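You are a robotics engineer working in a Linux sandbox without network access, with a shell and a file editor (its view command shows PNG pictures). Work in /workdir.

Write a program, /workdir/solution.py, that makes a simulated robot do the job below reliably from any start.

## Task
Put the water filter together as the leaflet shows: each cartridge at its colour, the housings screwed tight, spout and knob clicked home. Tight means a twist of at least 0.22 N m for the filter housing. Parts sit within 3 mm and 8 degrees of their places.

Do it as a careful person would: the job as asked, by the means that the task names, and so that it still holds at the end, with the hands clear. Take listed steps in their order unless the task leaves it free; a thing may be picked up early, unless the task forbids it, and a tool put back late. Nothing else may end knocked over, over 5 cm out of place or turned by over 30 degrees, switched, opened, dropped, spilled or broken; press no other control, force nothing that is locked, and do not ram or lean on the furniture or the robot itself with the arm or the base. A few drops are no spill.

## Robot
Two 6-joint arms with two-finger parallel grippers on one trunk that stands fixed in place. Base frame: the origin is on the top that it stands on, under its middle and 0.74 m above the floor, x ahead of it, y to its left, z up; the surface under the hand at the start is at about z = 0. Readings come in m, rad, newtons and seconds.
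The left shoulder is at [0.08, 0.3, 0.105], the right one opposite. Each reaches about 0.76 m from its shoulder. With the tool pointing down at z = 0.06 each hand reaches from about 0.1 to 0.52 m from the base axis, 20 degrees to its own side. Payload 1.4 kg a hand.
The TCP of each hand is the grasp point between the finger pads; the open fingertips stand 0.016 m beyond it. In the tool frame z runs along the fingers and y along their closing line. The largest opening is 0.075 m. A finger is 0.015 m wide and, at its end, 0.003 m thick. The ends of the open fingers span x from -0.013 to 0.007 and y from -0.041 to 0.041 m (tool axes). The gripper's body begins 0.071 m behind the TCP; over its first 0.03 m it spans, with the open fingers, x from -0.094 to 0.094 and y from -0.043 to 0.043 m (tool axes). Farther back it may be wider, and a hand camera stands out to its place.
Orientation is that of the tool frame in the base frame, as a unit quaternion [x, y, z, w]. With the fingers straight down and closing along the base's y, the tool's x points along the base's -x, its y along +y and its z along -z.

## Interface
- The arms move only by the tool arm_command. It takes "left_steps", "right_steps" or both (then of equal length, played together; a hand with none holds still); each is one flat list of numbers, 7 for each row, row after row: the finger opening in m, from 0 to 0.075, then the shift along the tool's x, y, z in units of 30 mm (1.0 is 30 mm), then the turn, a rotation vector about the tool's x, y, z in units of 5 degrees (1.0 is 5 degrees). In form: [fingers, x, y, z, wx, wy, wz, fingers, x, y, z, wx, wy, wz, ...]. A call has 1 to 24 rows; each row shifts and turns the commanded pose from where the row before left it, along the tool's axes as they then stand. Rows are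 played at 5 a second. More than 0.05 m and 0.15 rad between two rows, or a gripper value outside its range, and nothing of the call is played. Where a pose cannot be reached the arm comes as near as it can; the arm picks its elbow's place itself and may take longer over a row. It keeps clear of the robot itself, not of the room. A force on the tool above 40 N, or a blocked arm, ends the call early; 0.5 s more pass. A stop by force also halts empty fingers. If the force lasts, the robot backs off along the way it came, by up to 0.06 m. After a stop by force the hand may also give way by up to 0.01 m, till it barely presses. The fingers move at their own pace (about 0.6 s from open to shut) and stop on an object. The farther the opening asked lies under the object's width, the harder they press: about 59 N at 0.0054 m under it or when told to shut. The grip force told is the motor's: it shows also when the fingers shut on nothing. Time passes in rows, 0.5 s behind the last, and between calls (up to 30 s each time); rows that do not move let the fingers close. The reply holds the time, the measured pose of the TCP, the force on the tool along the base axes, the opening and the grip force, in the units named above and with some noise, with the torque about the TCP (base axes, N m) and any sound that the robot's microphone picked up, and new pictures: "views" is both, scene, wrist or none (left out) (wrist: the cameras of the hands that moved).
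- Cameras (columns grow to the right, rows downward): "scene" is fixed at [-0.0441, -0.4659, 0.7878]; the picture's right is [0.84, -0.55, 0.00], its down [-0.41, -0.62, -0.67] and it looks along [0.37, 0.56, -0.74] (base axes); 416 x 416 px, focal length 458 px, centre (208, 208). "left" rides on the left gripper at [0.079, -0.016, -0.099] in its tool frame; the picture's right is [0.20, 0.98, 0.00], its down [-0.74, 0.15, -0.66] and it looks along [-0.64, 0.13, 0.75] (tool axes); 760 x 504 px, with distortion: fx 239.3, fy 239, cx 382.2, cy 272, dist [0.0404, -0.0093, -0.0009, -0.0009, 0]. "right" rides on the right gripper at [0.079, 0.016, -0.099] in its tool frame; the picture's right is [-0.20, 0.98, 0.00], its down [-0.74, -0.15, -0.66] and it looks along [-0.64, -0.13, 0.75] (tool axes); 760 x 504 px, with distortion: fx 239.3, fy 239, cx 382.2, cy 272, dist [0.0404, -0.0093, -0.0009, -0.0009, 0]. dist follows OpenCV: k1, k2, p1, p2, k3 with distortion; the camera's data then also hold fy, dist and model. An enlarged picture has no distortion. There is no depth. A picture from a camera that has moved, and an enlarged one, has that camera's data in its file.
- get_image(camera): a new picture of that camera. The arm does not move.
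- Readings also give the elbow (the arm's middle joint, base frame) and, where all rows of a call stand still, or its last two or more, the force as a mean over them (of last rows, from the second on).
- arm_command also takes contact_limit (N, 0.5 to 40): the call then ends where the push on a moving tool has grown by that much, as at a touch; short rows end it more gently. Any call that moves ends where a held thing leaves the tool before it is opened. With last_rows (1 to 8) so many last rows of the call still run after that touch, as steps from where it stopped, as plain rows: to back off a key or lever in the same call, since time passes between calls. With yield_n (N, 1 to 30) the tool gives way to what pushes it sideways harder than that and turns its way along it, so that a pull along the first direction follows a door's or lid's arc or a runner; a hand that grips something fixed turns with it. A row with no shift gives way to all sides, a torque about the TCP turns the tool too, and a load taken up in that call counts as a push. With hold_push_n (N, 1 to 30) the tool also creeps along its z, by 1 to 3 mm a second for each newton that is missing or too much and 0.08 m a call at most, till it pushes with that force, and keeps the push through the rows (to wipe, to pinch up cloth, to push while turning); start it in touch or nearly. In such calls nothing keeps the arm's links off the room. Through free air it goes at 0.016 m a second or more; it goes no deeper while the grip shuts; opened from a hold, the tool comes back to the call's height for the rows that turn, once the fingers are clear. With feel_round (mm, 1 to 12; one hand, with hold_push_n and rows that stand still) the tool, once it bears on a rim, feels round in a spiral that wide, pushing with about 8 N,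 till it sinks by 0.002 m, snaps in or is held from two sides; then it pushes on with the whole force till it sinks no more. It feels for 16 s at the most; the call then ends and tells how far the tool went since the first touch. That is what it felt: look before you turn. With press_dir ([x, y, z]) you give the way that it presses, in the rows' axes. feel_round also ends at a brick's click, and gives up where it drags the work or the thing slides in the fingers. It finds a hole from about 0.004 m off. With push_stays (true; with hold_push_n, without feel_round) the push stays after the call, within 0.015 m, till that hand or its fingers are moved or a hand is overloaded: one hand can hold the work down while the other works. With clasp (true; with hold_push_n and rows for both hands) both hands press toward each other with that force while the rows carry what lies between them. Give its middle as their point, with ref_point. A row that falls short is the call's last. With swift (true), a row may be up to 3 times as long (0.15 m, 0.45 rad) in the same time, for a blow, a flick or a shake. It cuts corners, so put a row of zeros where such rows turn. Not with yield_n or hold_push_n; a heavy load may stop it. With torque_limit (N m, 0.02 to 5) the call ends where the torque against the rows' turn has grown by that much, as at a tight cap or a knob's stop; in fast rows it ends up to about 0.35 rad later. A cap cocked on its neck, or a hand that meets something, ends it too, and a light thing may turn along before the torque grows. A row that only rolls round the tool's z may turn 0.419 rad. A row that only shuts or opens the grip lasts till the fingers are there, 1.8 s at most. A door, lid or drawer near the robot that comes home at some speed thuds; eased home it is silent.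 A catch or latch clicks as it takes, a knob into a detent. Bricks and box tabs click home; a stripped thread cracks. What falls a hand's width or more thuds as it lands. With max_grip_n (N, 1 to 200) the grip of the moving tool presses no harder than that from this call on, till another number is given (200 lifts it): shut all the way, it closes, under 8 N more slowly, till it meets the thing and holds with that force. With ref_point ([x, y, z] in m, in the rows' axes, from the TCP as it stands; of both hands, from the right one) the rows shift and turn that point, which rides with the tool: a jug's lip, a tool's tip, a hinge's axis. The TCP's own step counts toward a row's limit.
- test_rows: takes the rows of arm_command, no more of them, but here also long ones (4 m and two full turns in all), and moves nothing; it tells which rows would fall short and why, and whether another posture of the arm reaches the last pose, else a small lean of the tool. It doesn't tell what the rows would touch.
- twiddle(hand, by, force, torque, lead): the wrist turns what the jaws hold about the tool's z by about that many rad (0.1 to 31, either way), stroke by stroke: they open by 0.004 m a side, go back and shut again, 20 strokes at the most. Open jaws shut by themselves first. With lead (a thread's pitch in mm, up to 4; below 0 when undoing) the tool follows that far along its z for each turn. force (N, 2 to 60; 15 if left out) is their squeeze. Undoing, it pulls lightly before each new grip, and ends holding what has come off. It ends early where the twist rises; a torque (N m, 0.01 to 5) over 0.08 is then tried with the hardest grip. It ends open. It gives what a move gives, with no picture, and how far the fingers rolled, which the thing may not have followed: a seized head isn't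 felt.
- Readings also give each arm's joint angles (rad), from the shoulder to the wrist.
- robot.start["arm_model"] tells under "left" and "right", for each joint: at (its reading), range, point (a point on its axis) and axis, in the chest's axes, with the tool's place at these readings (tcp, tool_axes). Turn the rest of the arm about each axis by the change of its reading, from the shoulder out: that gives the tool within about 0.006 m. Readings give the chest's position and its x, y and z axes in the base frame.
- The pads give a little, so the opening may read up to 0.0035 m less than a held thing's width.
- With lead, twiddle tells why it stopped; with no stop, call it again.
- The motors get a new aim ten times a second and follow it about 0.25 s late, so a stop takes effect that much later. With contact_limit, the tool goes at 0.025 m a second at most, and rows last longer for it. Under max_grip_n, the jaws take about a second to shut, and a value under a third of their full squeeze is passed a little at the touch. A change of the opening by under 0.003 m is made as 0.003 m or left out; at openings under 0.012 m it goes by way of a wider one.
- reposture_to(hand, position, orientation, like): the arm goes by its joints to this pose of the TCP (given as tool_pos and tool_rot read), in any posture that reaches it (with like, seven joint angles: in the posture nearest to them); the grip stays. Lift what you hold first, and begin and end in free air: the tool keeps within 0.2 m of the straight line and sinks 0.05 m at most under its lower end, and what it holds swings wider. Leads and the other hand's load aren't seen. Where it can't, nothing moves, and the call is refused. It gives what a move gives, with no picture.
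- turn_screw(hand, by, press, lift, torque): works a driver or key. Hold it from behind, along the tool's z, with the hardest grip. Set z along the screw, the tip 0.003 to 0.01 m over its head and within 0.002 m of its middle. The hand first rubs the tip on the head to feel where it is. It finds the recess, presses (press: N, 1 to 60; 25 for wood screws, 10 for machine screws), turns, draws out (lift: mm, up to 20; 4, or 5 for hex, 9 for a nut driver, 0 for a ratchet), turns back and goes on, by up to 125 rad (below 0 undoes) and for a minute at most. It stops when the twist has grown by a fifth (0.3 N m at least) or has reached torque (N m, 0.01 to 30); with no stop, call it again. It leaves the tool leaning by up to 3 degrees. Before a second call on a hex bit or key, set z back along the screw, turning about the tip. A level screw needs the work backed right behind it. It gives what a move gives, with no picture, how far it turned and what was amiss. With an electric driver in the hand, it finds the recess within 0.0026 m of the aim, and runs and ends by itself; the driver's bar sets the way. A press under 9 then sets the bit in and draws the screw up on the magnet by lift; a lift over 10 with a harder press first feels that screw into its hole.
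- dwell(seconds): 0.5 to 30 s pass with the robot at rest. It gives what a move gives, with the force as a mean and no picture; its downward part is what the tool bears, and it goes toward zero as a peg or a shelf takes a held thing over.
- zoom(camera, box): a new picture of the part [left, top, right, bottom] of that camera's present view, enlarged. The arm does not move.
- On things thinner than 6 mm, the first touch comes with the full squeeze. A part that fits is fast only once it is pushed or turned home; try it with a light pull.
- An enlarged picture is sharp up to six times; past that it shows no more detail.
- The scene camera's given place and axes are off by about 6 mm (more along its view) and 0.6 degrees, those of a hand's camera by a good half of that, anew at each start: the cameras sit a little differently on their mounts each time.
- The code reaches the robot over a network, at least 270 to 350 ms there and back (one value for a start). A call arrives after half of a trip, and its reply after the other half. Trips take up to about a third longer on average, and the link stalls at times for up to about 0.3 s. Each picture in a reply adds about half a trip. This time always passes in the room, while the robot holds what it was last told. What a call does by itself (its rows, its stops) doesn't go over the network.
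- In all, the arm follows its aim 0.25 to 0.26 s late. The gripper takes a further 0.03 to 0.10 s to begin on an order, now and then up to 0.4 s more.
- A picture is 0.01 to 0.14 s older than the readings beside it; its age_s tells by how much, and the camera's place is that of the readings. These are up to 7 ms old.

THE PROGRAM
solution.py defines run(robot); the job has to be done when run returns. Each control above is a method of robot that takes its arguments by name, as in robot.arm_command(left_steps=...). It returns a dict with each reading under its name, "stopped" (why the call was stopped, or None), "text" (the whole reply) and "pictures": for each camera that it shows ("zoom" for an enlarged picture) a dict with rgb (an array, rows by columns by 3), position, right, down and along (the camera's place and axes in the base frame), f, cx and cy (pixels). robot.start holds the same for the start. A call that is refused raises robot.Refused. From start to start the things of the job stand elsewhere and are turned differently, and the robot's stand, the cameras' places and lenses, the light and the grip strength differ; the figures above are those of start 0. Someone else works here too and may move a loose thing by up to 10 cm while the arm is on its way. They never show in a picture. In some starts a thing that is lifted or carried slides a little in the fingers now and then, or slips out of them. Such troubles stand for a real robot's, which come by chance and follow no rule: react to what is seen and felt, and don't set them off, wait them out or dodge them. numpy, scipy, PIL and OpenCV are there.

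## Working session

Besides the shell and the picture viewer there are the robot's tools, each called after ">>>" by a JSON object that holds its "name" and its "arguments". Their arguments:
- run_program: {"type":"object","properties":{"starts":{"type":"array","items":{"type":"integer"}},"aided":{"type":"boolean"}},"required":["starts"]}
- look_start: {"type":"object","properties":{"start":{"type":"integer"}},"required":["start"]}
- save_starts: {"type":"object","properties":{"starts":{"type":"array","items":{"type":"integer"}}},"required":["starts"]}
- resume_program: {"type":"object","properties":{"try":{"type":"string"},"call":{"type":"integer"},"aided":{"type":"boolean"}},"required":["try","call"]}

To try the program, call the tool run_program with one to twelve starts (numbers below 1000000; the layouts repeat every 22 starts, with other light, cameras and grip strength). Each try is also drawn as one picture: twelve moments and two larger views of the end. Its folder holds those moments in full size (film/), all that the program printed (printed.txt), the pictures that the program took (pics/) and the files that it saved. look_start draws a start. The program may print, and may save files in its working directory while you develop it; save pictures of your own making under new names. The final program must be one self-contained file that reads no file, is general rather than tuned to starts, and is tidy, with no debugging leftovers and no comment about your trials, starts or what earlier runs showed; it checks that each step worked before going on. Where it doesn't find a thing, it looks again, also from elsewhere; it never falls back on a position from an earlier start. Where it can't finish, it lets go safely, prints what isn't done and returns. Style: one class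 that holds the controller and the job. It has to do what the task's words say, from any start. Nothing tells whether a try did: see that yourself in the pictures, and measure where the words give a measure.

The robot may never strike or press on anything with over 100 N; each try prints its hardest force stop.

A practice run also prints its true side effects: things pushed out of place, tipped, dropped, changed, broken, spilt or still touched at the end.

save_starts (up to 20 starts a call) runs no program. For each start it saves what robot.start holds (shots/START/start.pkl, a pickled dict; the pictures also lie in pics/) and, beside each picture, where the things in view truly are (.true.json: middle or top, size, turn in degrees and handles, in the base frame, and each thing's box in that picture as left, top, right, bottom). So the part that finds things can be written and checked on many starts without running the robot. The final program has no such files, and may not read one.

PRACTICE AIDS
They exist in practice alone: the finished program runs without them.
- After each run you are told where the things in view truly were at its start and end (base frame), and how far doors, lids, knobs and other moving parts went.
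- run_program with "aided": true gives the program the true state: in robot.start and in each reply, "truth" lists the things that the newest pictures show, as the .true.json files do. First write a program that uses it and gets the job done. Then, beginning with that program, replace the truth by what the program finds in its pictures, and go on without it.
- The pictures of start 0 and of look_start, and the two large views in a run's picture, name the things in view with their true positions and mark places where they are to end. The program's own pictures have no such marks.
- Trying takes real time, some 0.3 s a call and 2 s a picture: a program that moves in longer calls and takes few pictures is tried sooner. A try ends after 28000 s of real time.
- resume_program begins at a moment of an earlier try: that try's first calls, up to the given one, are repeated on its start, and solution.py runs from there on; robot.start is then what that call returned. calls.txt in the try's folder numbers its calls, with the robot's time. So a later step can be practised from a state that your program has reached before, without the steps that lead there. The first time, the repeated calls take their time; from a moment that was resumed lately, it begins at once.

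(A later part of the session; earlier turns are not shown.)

```bash
cd /workdir/dev; wc -l src/*; cat src/10_geometry.py src/20_arm.py src/30_vision.py
```

```text
  133 src/10_geometry.py
  193 src/20_arm.py
  192 src/30_vision.py
  167 src/40_product.py
  144 src/50_finding.py
   41 src/55_grips.py
  227 src/60_motion.py
  138 src/70_looking.py
  139 src/72_parts.py
   90 src/80_plan.py
  318 src/90_job.py
 1782 total
"""Puts the three-stage water filter together with two soft, roughly calibrated arms.

Places are kept in the frame of the filter base: origin on the table under its middle, y along it
toward the first stage, z up. The base is the landmark by which cameras and arms are calibrated.
Poses are 4x4 matrices; a part's frame lies in the middle of its lower end, z along its axis.
"""
import math
from itertools import permutations
from types import SimpleNamespace as Record

import cv2
import numpy as np
from scipy.spatial.transform import Rotation

X, Y, Z = np.eye(3)
ORIGIN = np.zeros(3)


# ---------------------------------------------------------------- geometry

def norm(v):
    return np.linalg.norm(v, axis=-1)


def unit(v):
    return v / np.maximum(norm(v), 1e-12)[..., None]


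def dot(a, b):
    return np.sum(a * b, -1)


def turn(axis, angle=1.0):
    """Rotation matrices for the rotation vectors axis * angle."""
    v = np.asarray(axis) * np.asarray(angle)[..., None]
    size = norm(v)[..., None, None]
    k = np.cross(np.eye(3), unit(v)[..., None, :])
    return np.eye(3) + np.sin(size) * k + (1 - np.cos(size)) * (k @ k)


def frame(place=ORIGIN, axes=np.eye(3)):
    pose = np.zeros(np.broadcast_shapes(np.shape(place)[:-1], np.shape(axes)[:-2]) + (4, 4))
    pose[..., :3, :3], pose[..., :3, 3], pose[..., 3, 3] = axes, place, 1
    return pose


def inverse(pose):
    back = np.swapaxes(pose[..., :3, :3], -1, -2)
    return frame(-(back @ pose[..., :3, 3:])[..., 0], back)


def apply(pose, points):
    return np.asarray(points) @ np.swapaxes(pose[..., :3, :3], -1, -2) + pose[..., None, :3, 3]


def shifted(pose, by):
    return frame(pose[..., :3, 3] + by, pose[..., :3, :3])


def nudged(pose, step):
    """The pose shifted by step[:3] and turned about its own origin by step[3:]."""
    return frame(pose[:3, 3] + step[..., :3], turn(step[..., 3:]) @ pose[:3, :3])


def step_between(a, b):
    return np.r_[b[:3, 3] - a[:3, 3], Rotation.from_matrix(b[:3, :3] @ a[:3, :3].T).as_rotvec()]


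def subdivided(poses, count):
    """These poses with so many even steps from each to the next."""
    shares = np.arange(count)[:, None] / count
    return np.vstack([nudged(a, shares * step_between(a, b)) for a, b in zip(poses, poses[1:])] + [poses[-1:]])


def aligned(a, b):
    """The shortest rotation that takes direction a to direction b."""
    axis = np.cross(a, b)
    return turn(unit(axis) if norm(axis) > 1e-9 else X, math.atan2(norm(axis), a @ b))


def grid(*ranges):
    return np.stack(np.meshgrid(*ranges, indexing='ij'), -1).reshape(-1, len(ranges))


def box(middle, half, axes=np.eye(3)):
    return Record(pose=frame(middle, axes), half=np.array(half, float), round=False)


def rod(a, b, radius):
    a, b = np.array(a, float), np.array(b, float)
    return Record(pose=frame((a + b) / 2, aligned(Z, unit(b - a))),
                  half=np.array([radius, radius, norm(b - a) / 2]), round=True)


def placed(pose, solids):
    return [Record(pose=pose @ s.pose, half=s.half, round=s.round) for s in solids]


def distance(points, solids, most=0.1):
    """Signed distance of each point from the nearest solid, up to the most."""
    flat = np.ascontiguousarray(points.reshape(-1, 3).T, np.float32)
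    least = np.full(flat.shape[1], most, np.float32)
    low, high = flat.min(1, initial=9) - most, flat.max(1, initial=-9) + most
    for solid in solids:
        middle, axes = solid.pose[:3, 3], solid.pose[:3, :3]
        reach = abs(axes) @ solid.half
        if np.all((middle + reach > low) & (middle - reach < high)):
            x, y, z = np.abs(np.float32(axes.T) @ flat - np.float32(middle @ axes)[:, None])
            hx, hy, hz = solid.half.tolist()
            over = (np.sqrt(x * x + y * y) - hx, z - hz) if solid.round else (x - hx, y - hy, z - hz)
            outside = np.sqrt(sum(np.maximum(o, 0) ** 2 for o in over))
            least = np.minimum(least, np.where(outside > 0, outside, np.maximum.reduce(over)))
    return least.reshape(points.shape[:-1])


def hidden(eye, points, solids, margin=0.002):
    """Which points have a solid, grown by the margin, between them and the eye."""
    result = np.zeros(len(points), bool)
    for solid in solids:
        to_solid = inverse(solid.pose)
        start = apply(to_solid, eye[None])[0]
        ray = apply(to_solid, points) - start + 1e-12
        half = solid.half + margin
        cuts = np.stack([(-half - start) / ray, (half - start) / ray])
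        enter = np.maximum(cuts.min(0).max(1), 0)
        leave = np.minimum(cuts.max(0).min(1), 1 - 3 * abs(margin) / norm(ray))
        hit = enter < leave
        if solid.round:
            nearest = np.clip(-(ray[:, :2] @ start[:2]) / dot(ray[:, :2], ray[:, :2]), enter, leave)
            hit &= norm(start[:2] + nearest[:, None] * ray[:, :2]) < half[0]
        result |= hit
    return result


# ---------------------------------------------------------------- the arms

JOINT_AXES = np.array([Z, Y, Y, Y, Z, X])
JOINT_PLACES = np.array([(0, 0, 0), (0.02, 0, 0.105), (0, 0, 0.264), (0.245, 0, 0.06), (0.074, 0, 0), (0, 0, 0)])
FLANGE = frame((0.1663, 0, -0.044), turn(Y, math.pi / 2))
LOWEST = np.array([-2.0, -1.2, -1.5359, -1.5359, -1.5359, -2.0595])
HIGHEST = np.array([2.0, 2.0595, 1.2, 1.5359, 1.5359, 2.0595])
USUAL = np.array([0, 0.2, -0.2, 1.0, 0, 0])
FRICTION = np.array([4.5, 11, 10, 6, 6, 5.5]) / 1000        # rad by which each joint trails its aim
STIFFNESS = np.array([80, 80, 80, 10, 10, 10])              # N m per rad
BACKLASH = 0.003
LINK_MASSES = np.array([0, 1.4, 1.0, 0.45, 0.4, 0.7])
LINK_MIDDLES = np.array([(0, 0, 0, 1), (0, 0, 0.132, 1), (0.1225, 0, 0.03, 1), (0.037, 0, 0, 1),
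                         (0.02, 0, 0, 1), (0.075, 0, -0.005, 1)])
WIDEST = 0.075
DOWN = turn(Y, math.pi)

# What makes an arm lie elsewhere than it reads: for each joint an offset, a gain, bending and play
# under gravity, and play against its motion; then shift and turn of the foot and of the camera.
ERROR_MEAN = np.r_[[0] * 6, 0, 6, -4, -10, -2, 0, [0] * 12, -2, [0] * 5, 0, 0, 0, 0, -15, 0, [0] * 6] / 1000
ERROR_SPREAD = np.r_[25, 25, 25, 30, 30, 30, [10] * 6, 3, 4, 4, 15, 15, 15, [4] * 6, 2, 1, 1, 1, 2, 2,
                     15, 15, 5, 8, 9, 20, 0.7, 0.7, 0.7, 4, 4, 4] / 1000
JOINT_SCATTER = 0.002                                       # rad left unexplained by that model

# A finger's sections in the tool frame (mm): z, its far edge in x, its thickness. Its near face is x = 7.
FINGER = np.array([(16, -4, 3), (9, -10.5, 4.2), (0, -18.5, 5.8), (-11, -28, 7.7), (-20, -36, 11),
                   (-34, -49, 17), (-46, -65, 22), (-56, -96, 28), (-70, -96, 29)])
# The edges of a finger that its own camera sees as the outline (mm).
FINGER_OUTER = np.array([(6.9, 2.8, 15.9), (6.9, 5.7, -0.1), (7.1, 7.5, -11), (7.3, 10.8, -19.6),
                         (7.3, 15.4, -30.5), (7.4, 21.1, -44.2), (6.2, 25, -51.2)])
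FINGER_INNER = np.array([(-3.2, 0.2, 17.1), (-10.5, 0.2, 9.2), (-18, 0.2, 0.7), (-34.2, 1.3, -17.7),
                         (-49.9, 2.3, -35.4)])


def links(q):
    """Frames of the six links and of the tool, seen from the arm's foot."""
    joints = frame(JOINT_PLACES, turn(JOINT_AXES, q))
    frames = [joints[..., 0, :, :]]
    for i in range(1, 6):
        frames.append(frames[-1] @ joints[..., i, :, :])
    return np.stack(frames + [frames[-1] @ FLANGE], -3)


def joint_angles(tool):
    """Angles that give the tool this pose seen from the foot, and how far the elbow is still bent."""
    hand = tool @ inverse(FLANGE)
    wrist = hand[..., :3, 3]
    swing = np.arctan2(wrist[..., 1], wrist[..., 0])
    axes = turn(Z, -swing) @ hand[..., :3, :3]
    pitch = (np.arctan2(-axes[..., 2, 0], axes[..., 0, 0]) + math.pi / 2) % math.tau - math.pi / 2
    out = norm(wrist[..., :2]) - 0.02 - 0.074 * np.cos(pitch)
    up = wrist[..., 2] - 0.105 + 0.074 * np.sin(pitch)
    upper, fore, span = 0.264, math.hypot(0.245, 0.06), np.hypot(out, up)
    above = np.arccos(np.clip((upper ** 2 + span ** 2 - fore ** 2) / (2 * upper * span), -1, 1))
    below = np.arccos(np.clip((fore ** 2 + span ** 2 - upper ** 2) / (2 * fore * span), -1, 1))
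    shoulder = math.pi / 2 - np.arctan2(up, out) - above
    forearm = math.atan2(0.06, 0.245) - np.arctan2(up, out) + below
    q = [swing, shoulder, forearm - shoulder, pitch - forearm, np.arcsin(np.clip(axes[..., 1, 0], -1, 1)),
         np.arctan2(-axes[..., 1, 2], axes[..., 1, 1])]
    return np.stack(q, -1), above + below


def new_arm(name):
    side = 1 if name == 'left' else -1
    right, down = unit(np.array([0.2032 * side, 0.9791, -0.0003])), np.array([-0.7386, 0.1532 * side, -0.6565])
    along = unit(np.cross(right, down))
    mount = frame((0.079, -0.0163 * side, -0.099), np.c_[right, np.cross(along, right), along])
    foot = frame((0.06, 0.3 * side, 0))
    return Record(name=name, side=side, told_foot=foot, told_mount=mount, foot=foot, mount=mount,
                  errors=ERROR_MEAN.copy(), doubt=np.diag(ERROR_SPREAD ** 2), sightings=[],
                  local=np.zeros(6), local_q=USUAL, q=None, lag=np.zeros(6), way=np.zeros(6),
                  opening=WIDEST, width=WIDEST, held=None, in_hand=None, way_out=None)


def error_terms(q, way):
    frames = links(q)[..., :6, :, :]
    moments = (frames @ LINK_MIDDLES[:, :, None])[..., :3, 0] * LINK_MASSES[:, None]
    borne = np.cumsum(LINK_MASSES[::-1])[::-1]
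    lever = np.cumsum(moments[..., ::-1, :], -2)[..., ::-1, :] - borne[:, None] * frames[..., :3, 3]
    load = dot((frames[..., :3, :3] @ JOINT_AXES[:, :, None])[..., 0], np.cross(lever, -9.81 * Z))
    return np.stack([np.ones_like(q), q - USUAL, load, np.tanh(load / 0.05), way + 0 * q], -2)


def angle_errors(arm, q, way, local=True):
    errors = np.sum(error_terms(q, way) * arm.errors[:30].reshape(5, 6), -2)
    return errors + local * arm.local * np.exp(-8 * norm(q - arm.local_q) ** 2)[..., None]


def true_foot(arm):
    return nudged(arm.foot, arm.errors[30:36])


def true_links(arm, q=None, way=None, local=True):
    """Where the links and the tool truly are at these readings."""
    q, way = arm.q if q is None else q, arm.way if way is None else way
    return true_foot(arm) @ links(q + angle_errors(arm, q, way, local))


def tool_pose(arm, q=None):
    return true_links(arm, q)[..., 6, :, :]


def readings_for(arm, tool, way=None):
    """The readings at which the tool truly has this pose, and the room (rad) left to the limits."""
    true, bend = joint_angles(inverse(true_foot(arm)) @ tool)
    q = true
    for _ in range(2):
        q = true - angle_errors(arm, q, arm.way if way is None else way)
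    return q, np.minimum(np.minimum(q - LOWEST, HIGHEST - q).min(-1), bend / 2 - 0.15)


def camera_model(arm, q, way, local=False):
    """The hand camera's pose, and how it changes with the arm's errors and with its joints."""
    frames = true_links(arm, q, way, local)
    camera = frames[6] @ nudged(arm.mount, arm.errors[36:])

    def turning(axes, about):
        return np.vstack([np.cross(axes, camera[:3, 3] - about).T, axes.T])

    by_joint = turning((frames[:6, :3, :3] @ JOINT_AXES[:, :, None])[..., 0], frames[:6, :3, 3])
    by_error = np.hstack([by_joint * term for term in error_terms(q, way)]
                         + [np.eye(6)[:, :3], turning(np.eye(3), true_foot(arm)[:3, 3]),
                            np.kron(np.eye(2), frames[6, :3, :3])])
    return camera, by_error, by_joint


def model_scatter(by_joint):
    return by_joint @ by_joint.T * JOINT_SCATTER ** 2 + np.diag([0.0003] * 3 + [0.001] * 3) ** 2


def calibrate(arm):
    """Fits the arm's errors to all its sightings of the base; the last one also corrects it locally."""
    if not arm.sightings:
        return
    for _ in range(2):
        weight = np.diag(ERROR_SPREAD ** -2.0)
        pull = weight @ (ERROR_MEAN - arm.errors)
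        for seen in arm.sightings:
            camera, by_error, by_joint = camera_model(arm, seen.q, seen.way)
            soften = np.linalg.inv(np.eye(6) + seen.weight @ model_scatter(by_joint))
            miss = step_between(camera, seen.pose)
            known = soften @ seen.weight
            trust = 1.0 if seen is arm.sightings[-1] else 1 / (1 + miss @ known @ miss / 40)
            weight += trust * by_error.T @ known @ by_error
            pull += trust * by_error.T @ (known @ miss + soften @ seen.pull)
        arm.doubt = np.linalg.inv(weight)
        arm.errors = arm.errors + arm.doubt @ pull
    seen = arm.sightings[-1]
    camera, _, by_joint = camera_model(arm, seen.q, seen.way)
    weight = by_joint.T @ seen.weight @ by_joint + np.eye(6) / (1.5 * JOINT_SCATTER) ** 2
    arm.local = np.linalg.solve(weight, by_joint.T @ (seen.weight @ step_between(camera, seen.pose) + seen.pull))
    arm.local_q = seen.q


def finger_points(opening):
    """Points (m) on the skin of the two fingers, one array for each."""
    points = [(x, y, z) for z, far, thick in FINGER for y in (0.03 * (16 - z), thick)
              for x in np.linspace(far, 7, 2 + int((7 - far) / (10 if z > -30 else 22)))]
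    return [(np.array(points) / 1000 + Y * opening / 2) * [1, side, 1] for side in (1, -1)]


def hand_balls(side, opening):
    """The hand as balls (x, y, z, radius) in the tool frame."""
    lens = np.array([0.088, -0.018 * side, -0.111])
    balls = [(*p, 0) for finger in finger_points(opening) for p in finger]
    balls += [(x, y, -0.078, 0.016) for x in np.linspace(-0.082, -0.005, 5) for y in (-0.033, -0.011, 0.011, 0.033)]
    balls += [(-0.044, 0, z, 0.034) for z in (-0.11, -0.135)] + [(*lens, 0.022)]
    balls += [(*p, 0.013) for p in np.linspace((-0.005, 0, -0.122), lens, 5)[:-1]]
    return np.array(balls)


def link_balls(frames):
    """Upper arm, forearm and wrist as balls of 0.048 m."""
    shoulder, elbow, fore_end, wrist = (frames[..., i, :3, 3] for i in (1, 2, 3, 4))
    spans = [(shoulder, elbow, (0.45, 0.7, 1)), (elbow, fore_end, (0.25, 0.5, 0.75, 1)), (fore_end, wrist, (0.5, 1))]
    return np.stack([a + (b - a) * share for a, b, shares in spans for share in shares], -2)


def arm_solids(arm, q=None):
    frames = true_links(arm, q)
    joints = frames[1:5, :3, 3]
    reach = arm.width / 2 + 0.029
    hand = [box((-0.044, 0, -0.07), (0.052, reach, 0.022)), rod((-0.044, 0, -0.09), (-0.044, 0, -0.2), 0.04),
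            box((-0.018, 0, -0.016), (0.028, reach - 0.012, 0.033)), box((0.05, 0, -0.114), (0.055, 0.032, 0.018))]
    return [rod(a - 0.04 * unit(b - a), b + 0.04 * unit(b - a), 0.05) for a, b in zip(joints, joints[1:])] \
        + placed(frames[6], hand)


def tool_axes(heading, tilt):
    """Fingers down, their tips leaning by the tilt toward the heading, the camera on the other side."""
    return turn(Z, heading) @ turn(Y, -np.asarray(tilt)) @ DOWN


# ---------------------------------------------------------------- pictures

# Weights of red, green and blue whose sum falls from the inside of an edge to its outside.
LIGHT = np.ones(3) / 3
INK = -np.array([0, 0.3, 0.7])
ANY = np.zeros(3)                                           # any change of colour will do


def new_view(picture):
    left, _, right = np.linalg.svd(np.c_[picture['right'], picture['down'], picture['along']])
    return Record(image=cv2.GaussianBlur(picture['rgb'].astype(np.float32), (0, 0), 0.6),
                  pose=frame(picture['position'], left @ right), bend=picture.get('dist'),
                  focal=np.array([picture['f'], picture.get('fy', picture['f'])]),
                  centre=np.array([picture['cx'], picture['cy']]) - 0.5,
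                  free=np.ones(picture['rgb'].shape[:2], np.uint8), solids=[])


def project(view, points):
    """Pixels of the points; those far to the side or behind land outside the picture."""
    local = (points - view.pose[:3, 3]) @ view.pose[:3, :3]
    depth = np.maximum(local[..., 2], 0.25 * norm(local[..., :2]) + 1e-9)
    x, y = local[..., 0] / depth, local[..., 1] / depth
    if view.bend is not None:
        k1, k2, p1, p2, _ = view.bend
        r2 = np.minimum(x * x + y * y, 4.5)
        scale = 1 + r2 * (k1 + r2 * k2)
        x, y = x * scale + 2 * p1 * x * y + p2 * (r2 + 2 * x * x), y * scale + p1 * (r2 + 2 * y * y) + 2 * p2 * x * y
    return np.stack([x, y], -1) * view.focal + view.centre


def sample(image, pixels, how=cv2.INTER_LINEAR):
    """The image's values at the pixels, zero outside it."""
    flat = pixels.reshape(-1, 2).astype(np.float32)
    rows = np.resize(flat, (len(flat) // 1024 + 1, 1024, 2))
    values = cv2.remap(image, rows, None, how).reshape((-1,) + image.shape[2:])
    return values[:len(flat)].reshape(pixels.shape[:-1] + image.shape[2:])


def mask_hand(view, opening):
    """Marks what the camera's own hand covers; the view's pose is that in the tool frame."""
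    palm = grid((-0.1, -0.04, 0.009), np.linspace(-1, 1, 7) * (opening / 2 + 0.031), (-0.061, -0.09))
    for piece in finger_points(opening) + [palm]:
        cv2.fillConvexPoly(view.free, cv2.convexHull(project(view, piece).astype(np.int32)), 0)
    view.free = cv2.erode(view.free, np.ones((7, 7), np.uint8))


def in_sight(view, points, solids=()):
    return (sample(view.free, project(view, points), cv2.INTER_NEAREST) > 0) \
        & ~hidden(view.pose[:3, 3], points, view.solids + list(solids))


def edge_rows(points, tangents, outward, colour, keep=True):
    """Edge points as rows: place, direction, the way out of the thing, colour weights."""
    rows = np.hstack(np.broadcast_arrays(points, tangents, outward, colour))
    return rows[np.broadcast_to(keep, len(rows))]


def line(a, b, count, outward, colour, keep=True):
    shares = (np.arange(count)[:, None] + 0.5) / count
    return edge_rows(a + shares * (b - a), unit(b - a), outward, colour, keep)


def spokes(count):
    angles = np.arange(count) * math.tau / count
    return np.c_[np.cos(angles), np.sin(angles), 0 * angles]


def circle(middle, radius, count, colour, keep=True):
    out = spokes(count)
    return edge_rows(middle + radius * out, np.cross(Z, out), out, colour, keep)


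def grazing(a, b, radius, eye, side):
    """The normal with which a ray from the eye grazes a rod, on the side that is given."""
    along = unit(b - a)
    to_eye = eye - a - along * ((eye - a) @ along)
    across = unit(np.cross(along, to_eye))
    share = min(radius / norm(to_eye), 1.0)
    return unit(to_eye) * share + across * math.copysign(math.sqrt(1 - share ** 2), across @ side)


def slab_outline(slab, rounding, corner, eye, spacing, colour):
    """The outline of an upright box with rounded edges, without its corners."""
    rows = []
    for across, along in ((X, Y), (Y, X)):
        half = along * (slab.half @ along - corner)
        for face in (across, -across):
            for lid in (Z, -Z):
                middle = slab.pose[:3, 3] + (face + lid) * (slab.half - rounding)
                out = grazing(middle - half, middle + half, rounding, eye, face + lid)
                rows.append(line(middle - half + rounding * out, middle + half + rounding * out,
                                 int(2 * norm(half) / spacing), out, colour, out @ face >= 0 and out @ lid >= 0))
    return np.vstack(rows)


def moved(pose, edges):
    axes = pose[:3, :3].T
    return np.hstack([apply(pose, edges[:, :3]), edges[:, 3:6] @ axes, edges[:, 6:9] @ axes, edges[:, 9:]])


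def trace(view, edges, reach):
    """Seeks each edge point across its edge, within reach pixels.

    Gives by how many pixels the edge lies off, how that changes with the point's place, and
    whether an edge was there.
    """
    pixels = project(view, edges[:, :3])
    slopes = (project(view, edges[:, None, :3] + 1e-5 * np.eye(3)) - pixels[:, None]) / 1e-5
    along = unit(np.einsum('nk,nkj->nj', edges[:, 3:6], slopes))
    across = along[:, ::-1] * [1, -1]
    across *= np.where(np.einsum('nk,nkj,nj->n', edges[:, 6:9], slopes, across) < 0, -1, 1)[:, None]
    offsets = np.arange(-reach - 1.5, reach + 1.6, 0.5)
    strip = sum(sample(view.image, (pixels + k * along)[:, None] + offsets[:, None] * across[:, None]) for k in (-1, 0, 1)) / 3
    profile = dot(strip, edges[:, None, 9:])
    fall = np.where(edges[:, 9:].any(1)[:, None], profile[:, :-4] - profile[:, 4:], norm(strip[:, :-4] - strip[:, 4:]))
    offsets = offsets[3:-3]
    peak = (fall[:, 1:-1] >= fall[:, :-2]) & (fall[:, 1:-1] > fall[:, 2:])
    merit = np.where(peak, fall[:, 1:-1] / (abs(profile[:, 3:-3]) + 25), 0) / (1 + 0.5 * (offsets / reach) ** 2)
    best = np.argmax(merit >= np.where(edges[:, 9:].any(1), 0.6, 1)[:, None] * merit.max(1, keepdims=True), 1)
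    rows = np.arange(len(best))
    before, at, after = (fall[rows, best + i] for i in range(3))
    off = offsets[best] + 0.25 * np.clip((before - after) / np.minimum(before - 2 * at + after, -1e-6), -1, 1)
    return off, np.einsum('nkj,nj->nk', slopes, across), peak[rows, best] & (at > 10)


def fit_pose(pose, prior, doubt, evidence, reaches, sign=1):
    """Lays edges on pictures by moving a thing (sign 1) or the camera (sign -1).

    evidence(pose, reach) lists views with the edges that they should show. The prior pose and its
    covariance hold what the pictures leave open. Blur may make a thing look a little larger or smaller,
    so that is fitted as a seventh unknown.
    """
    prior_weight = np.diag([0.0] * 6 + [2.0 if sign > 0 else 1e9])
    prior_weight[:6, :6] = np.linalg.inv(doubt)
    for reach in reaches:
        offs, slopes, expected = [np.zeros(0)], [np.zeros((0, 6))], 0
        for view, edges in evidence(pose, reach):
            if len(edges):
                off, slope, found = trace(view, edges, reach)
                offs.append(off[found])
                slopes.append(sign * np.hstack([slope, np.cross(edges[:, :3] - pose[:3, 3], slope)])[found])
                expected += len(edges)
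        off, slope = np.concatenate(offs), np.insert(np.vstack(slopes), 6, 1, 1)
        step, home = np.zeros(7), np.r_[step_between(pose, prior), 0]
        for scale in (reach, reach / 2, reach / 4, reach / 4):
            trust = 1 / (1 + ((off - slope @ step) / scale) ** 2) / max(0.8, reach / 3) ** 2
            weight = slope.T @ (trust[:, None] * slope)
            step = np.linalg.solve(weight + prior_weight, slope.T @ (trust * off) + prior_weight @ home)
        pose = nudged(pose, step[:6])
    left = off - slope @ step
    good = int(np.sum(abs(left) < reaches[-1] / 2))
    return Record(pose=pose, weight=weight[:6, :6], pull=slope.T[:6] @ (trust * left), good=good,
                  share=good / max(expected, 1), grown=step[6])


def best_move(view, edges, moves, width):
    """Of these rigid moves, the one that lays the edges on the most contrast, width pixels to each side."""
    rays = edges[:, :3] - view.pose[:3, 3]
    out = unit(np.cross(rays, edges[:, 3:6]))
    out *= (np.sign(dot(out, edges[:, 6:9])) * width * norm(rays) / view.focal[0])[:, None]
    scores = []
    for batch in np.array_split(moves, len(moves) // 1000 + 1):
        pixels = [project(view, apply(batch, edges[:, :3] + side * out)) for side in (-1, 1)]
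        inner, outer = (dot(sample(view.image, p), edges[:, 9:]) for p in pixels)
        free = sample(view.free, pixels[0], cv2.INTER_NEAREST) * sample(view.free, pixels[1], cv2.INTER_NEAREST)
        scores.append(np.sum(np.clip(inner - outer, -30, 50) * free, 1))
    return moves[np.argmax(np.concatenate(scores))]


def fit_mount(arm, views):
    """Finds the camera's true place on the hand from the outline of the open fingers."""
    view = Record(**{**vars(views[0]), 'image': np.mean([v.image for v in views], 0), 'pose': arm.told_mount,
                     'free': np.ones_like(views[0].free)})
    rows = []
    for mirror in ([1, 1, 1], [1, -1, 1]):
        outer, inner = ((corners / 1000 + Y * WIDEST / 2) * mirror for corners in (FINGER_OUTER, FINGER_INNER))
        rows += [line(a, b, 5, Y * mirror, -LIGHT) for a, b in zip(outer, outer[1:])]
        rows += [line(a, b, 4, -Y * mirror, -LIGHT) for a, b in zip(inner, inner[1:])]
        rows.append(line(outer[0] - 0.0026 * Y * mirror, outer[0], 1, Z, -LIGHT))
    edges, axes = np.vstack(rows), arm.told_mount[:3, :3]
    across = np.arange(-0.012, 0.0121, 0.0015)
    move = best_move(view, edges, frame(grid(across, across, np.arange(-0.022, 0.0221, 0.002)) @ axes.T), 3)

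    def evidence(pose, _):
        view.pose = pose
        return [(view, edges)]

    spread = np.kron(np.eye(2), axes) * [0.003, 0.003, 0.006, 0.003, 0.003, 0.003]
    return fit_pose(inverse(move) @ arm.told_mount, arm.told_mount, spread @ spread.T, evidence,
                    (6, 4, 3, 2, 1.5), -1)
```

```bash
cd /workdir/dev; cat src/40_product.py src/50_finding.py src/55_grips.py
```

```text
# ---------------------------------------------------------------- the filter and its parts

BASE_TOP, BOARD_TOP = 0.0455, 0.01
BASE = box((0, 0, (BOARD_TOP + BASE_TOP) / 2), (0.05, 0.165, (BASE_TOP - BOARD_TOP) / 2))
BOARD = box((0.0743, -0.0003, BOARD_TOP / 2), (0.165, 0.36, BOARD_TOP / 2))
TABLE = box((0, 0, -0.5), (2, 2, 0.5))
# The hands stay over the work: off the leaflet that leans behind the board, and off whatever is beyond.
SURROUNDINGS = [box((0.443, 0, 0.072), (0.1, 0.31, 0.2), turn(Y, 0.52)), box((0.92, 0, 0), (0.5, 2, 2)),
                box((0, 1.19, 0), (2, 0.5, 2)), box((0, -1.19, 0), (2, 0.5, 2))]
NECKS = np.array([(0, y, BASE_TOP) for y in (0.12, 0.038, -0.044)])
LABELS = NECKS - 0.0387 * X
NECK_TOP, SPIGOT_TOP = 0.0615, 0.08
STEM, STEM_TOP = np.array([-0.026, -0.114, BASE_TOP]), 0.06
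SOCKET, SOCKET_TOP = np.array([0.02, -0.138, BASE_TOP]), 0.063
HOLDER, HOLDER_TOP = np.array([0.15, -0.16, BOARD_TOP]), 0.028
RAIL_TOP = 0.019
RAILS = [box((0.135, y + side, 0.0145), (0.031, 0.002, 0.0045)) for y in (0.195, 0.103, 0.011) for side in (-0.0135, 0.0135)]


def post(foot, top, radius):
    return rod(foot, (foot[0], foot[1], top), radius)


FITTINGS = [post(neck, top, radius) for neck in NECKS for top, radius in ((NECK_TOP, 0.022), (SPIGOT_TOP, 0.006))] \
    + [post(STEM, STEM_TOP, 0.004), post(SOCKET, SOCKET_TOP, 0.012), post(HOLDER, HOLDER_TOP, 0.011)] + RAILS

FLOORS = [BOARD] + [box((0.135, y, 0.0145), (0.031, 0.016, 0.0045)) for y in (0.195, 0.103, 0.011)] + [BASE]

# Tints: the direction of a colour in the log ratios of red and blue to green, and its least strength.
TINTS = {'yellow': (0.2, -0.98, 0.25), 'red': (0.96, -0.29, 0.4), 'blue': (-0.75, 0.66, 0.12), 'teal': (-0.99, -0.1, 0.4)}
CARTRIDGE_COLOURS = ('black', 'yellow', 'red')
COLOURS = ['unseen', 'plain', 'dusky', 'black', *TINTS]
HUES = {'yellow': np.array([0.5, 0.5, -1]), 'red': np.array([1, -0.5, -0.5]), 'black': -LIGHT,
        'blue': np.array([-1, 0, 1]), 'teal': np.array([-1, 0.7, 0.3]), 'chrome': ANY}
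SPOUT_LINE = np.array([(0, 0, z) for z in np.arange(0.056, 0.112, 0.008)]
                      + [(0.032 - 0.032 * math.cos(a), 0, 0.1165 + 0.032 * math.sin(a)) for a in np.linspace(0, 2.9, 12)])


def probes(inside, outside):
    """Points that should and should not show a part's colour, with weights.

    Their coordinates (mm) run across the line of sight, toward the eye, toward the rim that outlines the
    top, and along the axis.
    """
    return np.vstack([np.c_[np.array(points) / 1000, np.full(len(points), weight / len(points))]
                      for points, weight in ((inside, 1), (outside, -1.5))])


def solid_probes(radius, length, rows):
    def outline(r, beyond):
        sides = [(side * r, 0, 0, z) for side in (-1, 1) for z in np.linspace(0.1, 0.9, rows) * length]
        return sides + [(r * math.sin(a), 0, way * r * math.cos(a), z) for a in (-0.8, 0, 0.8)
                        for way, z in ((1, length + beyond), (-1, -beyond))]

    return probes(outline(0.75 * radius, -3) + [(0, 0, 0, length / 2)], outline(radius + 4, 2))


def round_kind(name, radius, length, **details):
    skin = [(*(radius * out + z * Z), 0) for z in np.linspace(0, length, 2 + int(length / 0.02)) for out in spokes(12)]
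    return Record(name=name, radius=radius, length=length, solids=[rod(ORIGIN, length * Z, radius)],
                  skin=np.array(skin), **details)


# A part is gripped at one of the heights on its axis, or that far aside of it, with the tool tilted against
# it by one of the tilts (degrees), and pinched so far beyond the TCP. On its way down to its seat it is
# measured anew at each of the stops.
SEAL = round_kind(
    'seal', 0.0275, 0.004, width=0.005, heights=(0.0015,), asides=(-0.025, 0.025), tilts=(0, 10, 20),
    pinch=0.013, squeeze=15, stops=(0.019, 0.003, 0),
    probes=probes(np.c_[25 * spokes(16), [2] * 16], np.c_[np.vstack([17 * spokes(8), 34 * spokes(8)]), [2] * 16]))
CARTRIDGE = round_kind(
    'cartridge', 0.0172, 0.09, width=0.0345, heights=(0.076, 0.06, 0.045), asides=(0,), tilts=range(-90, 91, 15),
    pinch=0.003, squeeze=35, stops=(0.024, 0.022),
    probes=probes([(x, y, 0, z) for x, y in ((-12, 12), (0, 17), (12, 12)) for z in (14, 35, 55, 76)],
                  [(x, 0, 0, z) for x in (-22, 22) for z in (20, 45, 70)]
                  + [(x, 16, 0, z) for x in (-8, 8) for z in (3, 87)] + [(0, 0, 13, 90), (0, 0, -13, 0)]))
HOUSING = round_kind(
    'housing', 0.0268, 0.112, width=0.052, heights=(0.1, 0.075, 0.056), asides=(0,), tilts=range(-90, 91, 15),
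    pinch=0.002, squeeze=40, stops=(0.099, 0.08, 0.008, 0.005), probes=solid_probes(27, 112, 4))
KNOB = round_kind(
    'knob', 0.0127, 0.022, width=0.025, heights=(0.013,), asides=(0,), tilts=range(-90, 91, 15),
    pinch=0.008, squeeze=45, stops=(0.015, 0.013), probes=solid_probes(13, 22, 2))
SPOUT = Record(
    name='spout', radius=0.007, length=0.153, width=0.008, heights=(0.11, 0.1, 0.085), asides=(0,),
    tilts=range(-80, 81, 20), pinch=0.002, squeeze=200, stops=(0.022, 0.02),
    solids=[rod(ORIGIN, 0.05 * Z, 0.009), rod(0.05 * Z, SPOUT_LINE[7], 0.0045)]
    + [rod(a, 2 * b - a, 0.0055) for a, b in zip(SPOUT_LINE[7::2], SPOUT_LINE[8::2])],
    skin=np.array([(0, 0, z, 0.009) for z in (0.009, 0.022, 0.035, 0.048)] + [(*p, 0.006) for p in SPOUT_LINE]))
THREAD = 0.0095                                             # how far a housing sinks as it is screwed on
TIGHT = 0.22                                                # N m


def leaflet_steps(label_colours):
    """Each step: the kind and colour of its part, the seat where the part is let go, and its home under that."""
    def step(kind, colour, place, height, sink=0.0, heading=0.0):
        home = frame((*place[:2], height), turn(Z, heading))
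        return Record(kind=kind, colour=colour, home=home, seat=shifted(home, sink * Z), part=None, tries=0)

    return [step(SEAL, 'black', neck, BASE_TOP, 0.019) for neck in NECKS] \
        + [step(CARTRIDGE, colour, neck, NECK_TOP) for neck, colour in zip(NECKS, label_colours)] \
        + [step(HOUSING, 'blue', neck, 0.0495, THREAD) for neck in NECKS] \
        + [step(KNOB, 'teal', STEM, 0.049), step(SPOUT, 'chrome', SOCKET, 0.046, heading=-math.pi / 2)]


def rim_edges(eye, radius, height, way, rounding, colour, side=1):
    """The outline of a round part's rounded rim at the end that faces this way; side -1 for the rim of a hole."""
    rim = circle(height * Z - way * rounding, radius - side * rounding, 32, colour)
    out = side * rim[:, 6:9]
    normal = unit(np.cross(rim[:, 3:6], eye - rim[:, :3]))
    normal *= np.sign(dot(normal, out + way))[:, None]
    return edge_rows(rim[:, :3] + rounding * normal, rim[:, 3:6], normal, colour, (dot(normal, out) > 0) & (normal @ way > 0))


def band_edges(eye, radius, ends, colour, roundings=(None, None), count=10):
    """The outline of a stretch of a round part. An end with no rounding only borders on the next stretch."""
    low, high = ends[0] * Z, ends[1] * Z
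    sides = [grazing(low, high, radius, eye, sign * np.cross(Z, eye)) for sign in (1, -1)]
    rows = [line(low + radius * out, high + radius * out, count, out, colour, norm(eye[:2]) > 1.2 * radius) for out in sides]
    for end, way, rounding in zip(ends, (-Z, Z), roundings):
        if rounding is None:
            rim = circle(end * Z, radius, 32, colour)
            rows.append(edge_rows(rim[:, :3], rim[:, 3:6], way, colour, dot(rim[:, 6:9], unit(eye - rim[:, :3])) > 0.2))
        else:
            rows.append(rim_edges(eye, radius, end, way, rounding, colour))
    return np.vstack(rows)


def part_edges(part, eye):
    """The edges that the part shows to an eye, both in the part's frame."""
    kind, colour = part.kind, HUES[part.colour]
    if kind is SEAL:
        return np.vstack([rim_edges(eye, radius, height, way, 0.001, colour, side)
                          for radius, side in ((0.0275, 1), (0.0225, -1)) for height, way in ((0, -Z), (0.004, Z))])
    if kind is CARTRIDGE:
        bores = [circle(z * Z, 0.0063, 12, -LIGHT, way * unit(eye - z * Z)[2] > 0.35) for z, way in ((0, -1), (0.09, 1))]
        return np.vstack([band_edges(eye, 0.0172, (0.0075, 0.0825), colour, count=16)] + bores)
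    if kind is HOUSING:
        rows = np.vstack([band_edges(eye, 0.0264, (0.094, 0.112), colour, (None, 0.003), 4),
                          band_edges(eye, 0.0268, (0, 0.016), colour, (0, None), 3)])
        inner = (rows[:, 2] > 0.015) & (rows[:, 2] < 0.095) & (abs(rows[:, 8]) == 1)
        rows[inner, 9:] = ANY
        rows[inner & (rows[:, 8] * (eye[2] - rows[:, 2]) > 0), :2] *= 0.865       # seen through the clear wall
        tube = band_edges(eye, 0.0255, (0.022, 0.088), ANY, count=8)
        return np.vstack([rows, tube[abs(tube[:, 5]) > 0.5]])
    if kind is KNOB:
        return band_edges(eye, 0.0127, (0, 0.022), colour, (0.0005, 0.003), 5)
    rows = [band_edges(eye, 0.009, (0.018, 0.049), ANY, count=8)[:16], band_edges(eye, 0.005, (0.001, 0.016), ANY, count=4)[:8]]
    for a, b in zip(SPOUT_LINE, SPOUT_LINE[1:]):
        for sign in (1, -1):
            out = grazing(a, b, 0.0045, eye, sign * np.cross(b - a, eye - a))
            rows.append(line(a + 0.0045 * out, b + 0.0045 * out, 2, out, ANY, abs(unit(b - a) @ unit(eye - a)) < 0.9))
    return np.vstack(rows)


def station_edges(eye, rough=False):
    """Edges of base, board and labels. A rough search leaves out the edge that the leaflet stands near."""
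    board = slab_outline(BOARD, 0.003, 0.025, eye, 0.016, -LIGHT)
    rows = [slab_outline(BASE, 0.0059, 0.008, eye, 0.008, LIGHT), board[~(rough & (board[:, 0] > 0.225))]]
    for neck, label in zip(NECKS, LABELS):
        for side in (1, -1):
            long_side, short_side = label + side * 0.0054 * X, label + side * 0.0199 * Y
            rows.append(line(long_side - 0.017 * Y, long_side + 0.017 * Y, 8, side * X, INK))
            rows.append(line(short_side - 0.004 * X, short_side + 0.004 * X, 4, side * Y, INK))
        rows.append(circle(neck + (SPIGOT_TOP - BASE_TOP) * Z, 0.003, 8, -LIGHT))
    return np.vstack(rows)



# ---------------------------------------------------------------- finding parts

def colour_map(view):
    """For each pixel the index in COLOURS of what it looks like."""
    pixels = view.image[::4, ::4].reshape(-1, 3)
    white = pixels[np.argsort(pixels.sum(1))[int(0.78 * len(pixels)):int(0.96 * len(pixels))]].mean(0)
    logs = np.log(view.image / white + 0.05).astype(np.float32)
    redness, blueness, light = logs[..., 0] - logs[..., 1], logs[..., 2] - logs[..., 1], logs.mean(-1)
    around = cv2.morphologyEx(light, cv2.MORPH_CLOSE, np.ones((17, 17), np.uint8))
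    colours = np.where(light < -0.95, COLOURS.index('dusky'), COLOURS.index('plain')).astype(np.uint8)
    colours[light < np.clip(around - 0.3, -1.4, -0.95)] = COLOURS.index('black')
    for name, (red, blue, least) in TINTS.items():
        strength = red * redness + blue * blueness - 1.5 * np.maximum(abs(blue * redness - red * blueness) - 0.04, 0)
        colours[strength > least + 0.3 * (light < -1.5)] = COLOURS.index(name)
    return colours * view.free


def read_labels(views):
    """The colours of the three labels on the base."""
    points = LABELS[:, None] + np.linspace(-0.012, 0.012, 5)[:, None] * Y
    seen = np.hstack([sample(view.colours, project(view, points), cv2.INTER_NEAREST) for view in views])
    return max(permutations(CARTRIDGE_COLOURS),
               key=lambda order: sum(np.sum(row == COLOURS.index(colour)) for row, colour in zip(seen, order)))


def silhouette(view, solids):
    """The pixels that these solids cover."""
    covered = np.zeros_like(view.free)
    for solid in solids:
        rim = spokes(12) if solid.round else grid((-1, 1), (-1, 1), [0])
        points = apply(solid.pose, np.vstack([rim + z * Z for z in np.linspace(-1, 1, 5)]) * solid.half)
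        pixels = project(view, points[(points - view.pose[:3, 3]) @ view.pose[:3, 2] > 0.01])
        if len(pixels) > 2:
            cv2.fillConvexPoly(covered, cv2.convexHull(np.rint(pixels).astype(np.int32)), 1)
    return cv2.dilate(covered, np.ones((3, 3), np.uint8)) > 0


def likeness(view, colour, explained):
    """1 where the view shows this colour, -1 where it shows bare room, about 0 where it tells nothing."""
    values = {'unseen': 0, 'plain': -1, 'dusky': 0.2 if colour == 'black' else -1, colour: 1}
    like = np.float32([values.get(name, -0.2) for name in COLOURS])[view.colours]
    like[silhouette(view, view.solids) & ((like < 0) | (colour == 'black'))] = 0
    like[silhouette(view, explained) & (like > 0)] = 0
    return like


def probe_points(kind, poses, eye):
    """The kind's probes as they lie, for this eye, on a part at each of these poses."""
    axis, to_eye = poses[:, :3, 2], eye - middle_of(kind, poses)
    across = unit(np.cross(axis, to_eye))
    near = np.cross(across, axis)
    rim = near * np.where(dot(axis, to_eye) > 0, -1, 1)[:, None]
    return kind.probes[:, :4] @ np.stack([across, near, rim, axis], 1) + poses[:, None, :3, 3]


def match(kind, poses, views, likes, solids=None):
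    """How many views' worth of evidence there is for a part at each pose, and how many could tell."""
    score, telling, weights = 0.0, 0.0, kind.probes[:, 4]
    for view, like in zip(views, likes):
        points = probe_points(kind, poses, view.pose[:3, 3])
        values = sample(like, project(view, points))
        if solids is not None:
            values *= ~hidden(view.pose[:3, 3], points.reshape(-1, 3), solids).reshape(values.shape)
        score = score + np.where(weights > 0, values, np.maximum(values, 0)) @ weights
        telling = telling + abs(values) @ np.maximum(weights, 0)
    return score, telling


def floor_under(points):
    heights = np.zeros(points.shape[:-1])
    for slab in FLOORS:
        over = np.all(abs(points[..., :2] - slab.pose[:2, 3]) < slab.half[:2], -1)
        heights = np.where(over, slab.pose[2, 3] + slab.half[2], heights)
    return heights


def posed(kind, middles, axes):
    return frame(middles - kind.length / 2 * axes[..., 2], axes)


def middle_of(kind, pose):
    return pose[..., :3, 3] + kind.length / 2 * pose[..., :3, 2]


def likely_poses(kind, views, likes):
    """Standing and lying poses at the spots where the views show the most of the part's colour."""
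    step = 0.003 if kind is SEAL else kind.radius / 4
    spots = grid(np.arange(-0.34, 0.27, step), np.arange(-0.62, 0.62, step), [0])
    spots[:, 2] = floor_under(spots)
    lying = turn(Z, np.arange(12) * math.pi / 12) @ turn(Y, math.pi / 2)
    poses = []
    for height, axes in [(kind.length / 2, np.eye(3)[None]), (kind.radius, lying)][:1 if kind is SEAL else 2]:
        points = (spots + height * Z)[:, None] + (0.025 * spokes(5) if kind is SEAL else ORIGIN[None])
        shown = sum(np.maximum(sample(like, project(view, points)), -0.5).mean(1) for view, like in zip(views, likes))
        best = np.argsort(-shown)[:400]
        poses.append(posed(kind, (spots[best] + height * Z)[:, None], axes).reshape(-1, 4, 4))
    return np.vstack(poses)


def best_near(kind, pose, pivot, spread, views, likes, random):
    """The pose that matches the views best, within about this spread along and about the pivot's axes."""
    def poses(steps):
        return pivot @ frame(steps[..., :3] * spread[:3], turn(steps[..., 3:] * spread[3:])) @ inverse(pivot) @ pose

    step, width = np.zeros(6), np.ones(6)
    for _ in range(5):
        steps = step + width * random.normal(size=(200, 6))
        best = steps[np.argsort(0.01 * norm(steps) ** 2 - match(kind, poses(steps), views, likes)[0])[:20]]
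        step, width = best.mean(0), 0.8 * best.std(0) + 0.2 * width
    return poses(step)


def flipped(kind, pose):
    return pose @ frame(kind.length * Z, turn(X, math.pi))


def at_rest(kind, pose):
    """The pose made to stand or lie flat on what is under it, or None if it is far from doing so."""
    middle, axis = middle_of(kind, pose), pose[:3, 2]
    for ideal, height, slack in ((np.sign(axis[2]) * Z, kind.length / 2, 0.3), (unit(axis * [1, 1, 0]), kind.radius, 0.04)):
        place = middle * [1, 1, 0] + (floor_under(middle) + height) * Z
        if norm(ideal - axis) < slack and norm(place - middle) < 0.004 and kind is not SPOUT:
            return posed(kind, place, aligned(axis, ideal) @ pose[:3, :3])
    return None


def end_vote(part, view, solids):
    """Above 0 if the view bears out which end of the part is the open one: only the closed end looks smooth."""
    kind, vote = part.kind, 0.0
    face = np.vstack([ring / 4 * spokes(4 * ring) for ring in (1, 2, 3, 4)])
    x, y = face[:, :2].T
    smooth = np.c_[x * 0 + 1, x, y, x * x, x * y, y * y]
    for end, way in ((0, -1), (kind.length, 1)):
        points = apply(part.pose, face * (kind.radius - 0.0075) + end * Z)
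        to_eye = view.pose[:3, 3] - points.mean(0)
        facing = way * unit(to_eye) @ part.pose[:3, 2]
        pixels = facing * 1.7 * kind.radius * view.focal[0] / norm(to_eye)
        if 0.42 < facing < 0.88 and pixels > 14 and in_sight(view, points, solids).all():
            logs = np.log(sample(view.image, project(view, points)) + 10)
            rough = norm(np.std(logs - smooth @ np.linalg.lstsq(smooth, logs, rcond=None)[0], 0))
            vote -= way * np.clip(math.log(rough / 0.08) / 0.4, -1, 1) * min(pixels / 25, 1)
    return vote


# ---------------------------------------------------------------- grips

WAYS = np.arange(24) * math.tau / 24
BACK_OFF = 0.05


def backed(tool, by=BACK_OFF):
    return tool @ frame(-by * Z)


def grips_on(kind):
    """The tool's poses in the part's frame: a row for each grip, of the ways round the part that come to the same."""
    height, aside, tilt = grid(kind.heights, kind.asides, np.radians(kind.tilts)).T
    tools = frame(np.c_[0 * aside, aside, height], tool_axes(0, tilt)) @ frame((-0.001, 0, -kind.pinch))
    grips = frame(ORIGIN, turn(Z, WAYS)) @ tools[:, None]
    grips = grips[:, ::2].reshape(-1, 1, 4, 4) if kind is SPOUT else grips
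    if kind is SEAL:
        return grips
    balls = hand_balls(1, kind.width + 0.016)
    gaps = [distance(apply(backed(grips[:, 0], by), balls[:, :3]), kind.solids) - balls[:, 3] for by in (0, 0.02, 0.04)]
    return grips[np.min(gaps, (0, 2)) > 0.004]


def seating_quality(kind, grips):
    """How well a part is seen, guided and pushed onto its seat with these grips."""
    tilt = np.degrees(np.arctan2(-grips[..., 2, 0], -grips[..., 2, 2]))
    if kind is KNOB or kind is SEAL:
        return np.interp(tilt, (-90, -45, -15, 0, 20, 45, 90), (0.02, 0.2, 0.8, 1, 1, 0.5, 0.02))
    return np.interp(tilt, (-90, -45, -15, 0, 15, 40, 60, 90), (0.02, 0.15, 0.3, 0.75, 1, 1, 0.55, 0.05))


def lift_off(kind, pose):
    """How far straight up a part at this pose has to go to be free."""
    return kind.stops[0] + 0.01 if floor_under(pose[:3, 3]) > 0.04 and pose[2, 2] > 0.9 else 0.03


def miss(pose, seat):
    """How far (m, rad) a part's lower end and axis are from the seat's."""
    return norm(pose[:3, 3] - seat[:3, 3]), norm(pose[:3, 2] - seat[:3, 2])
```

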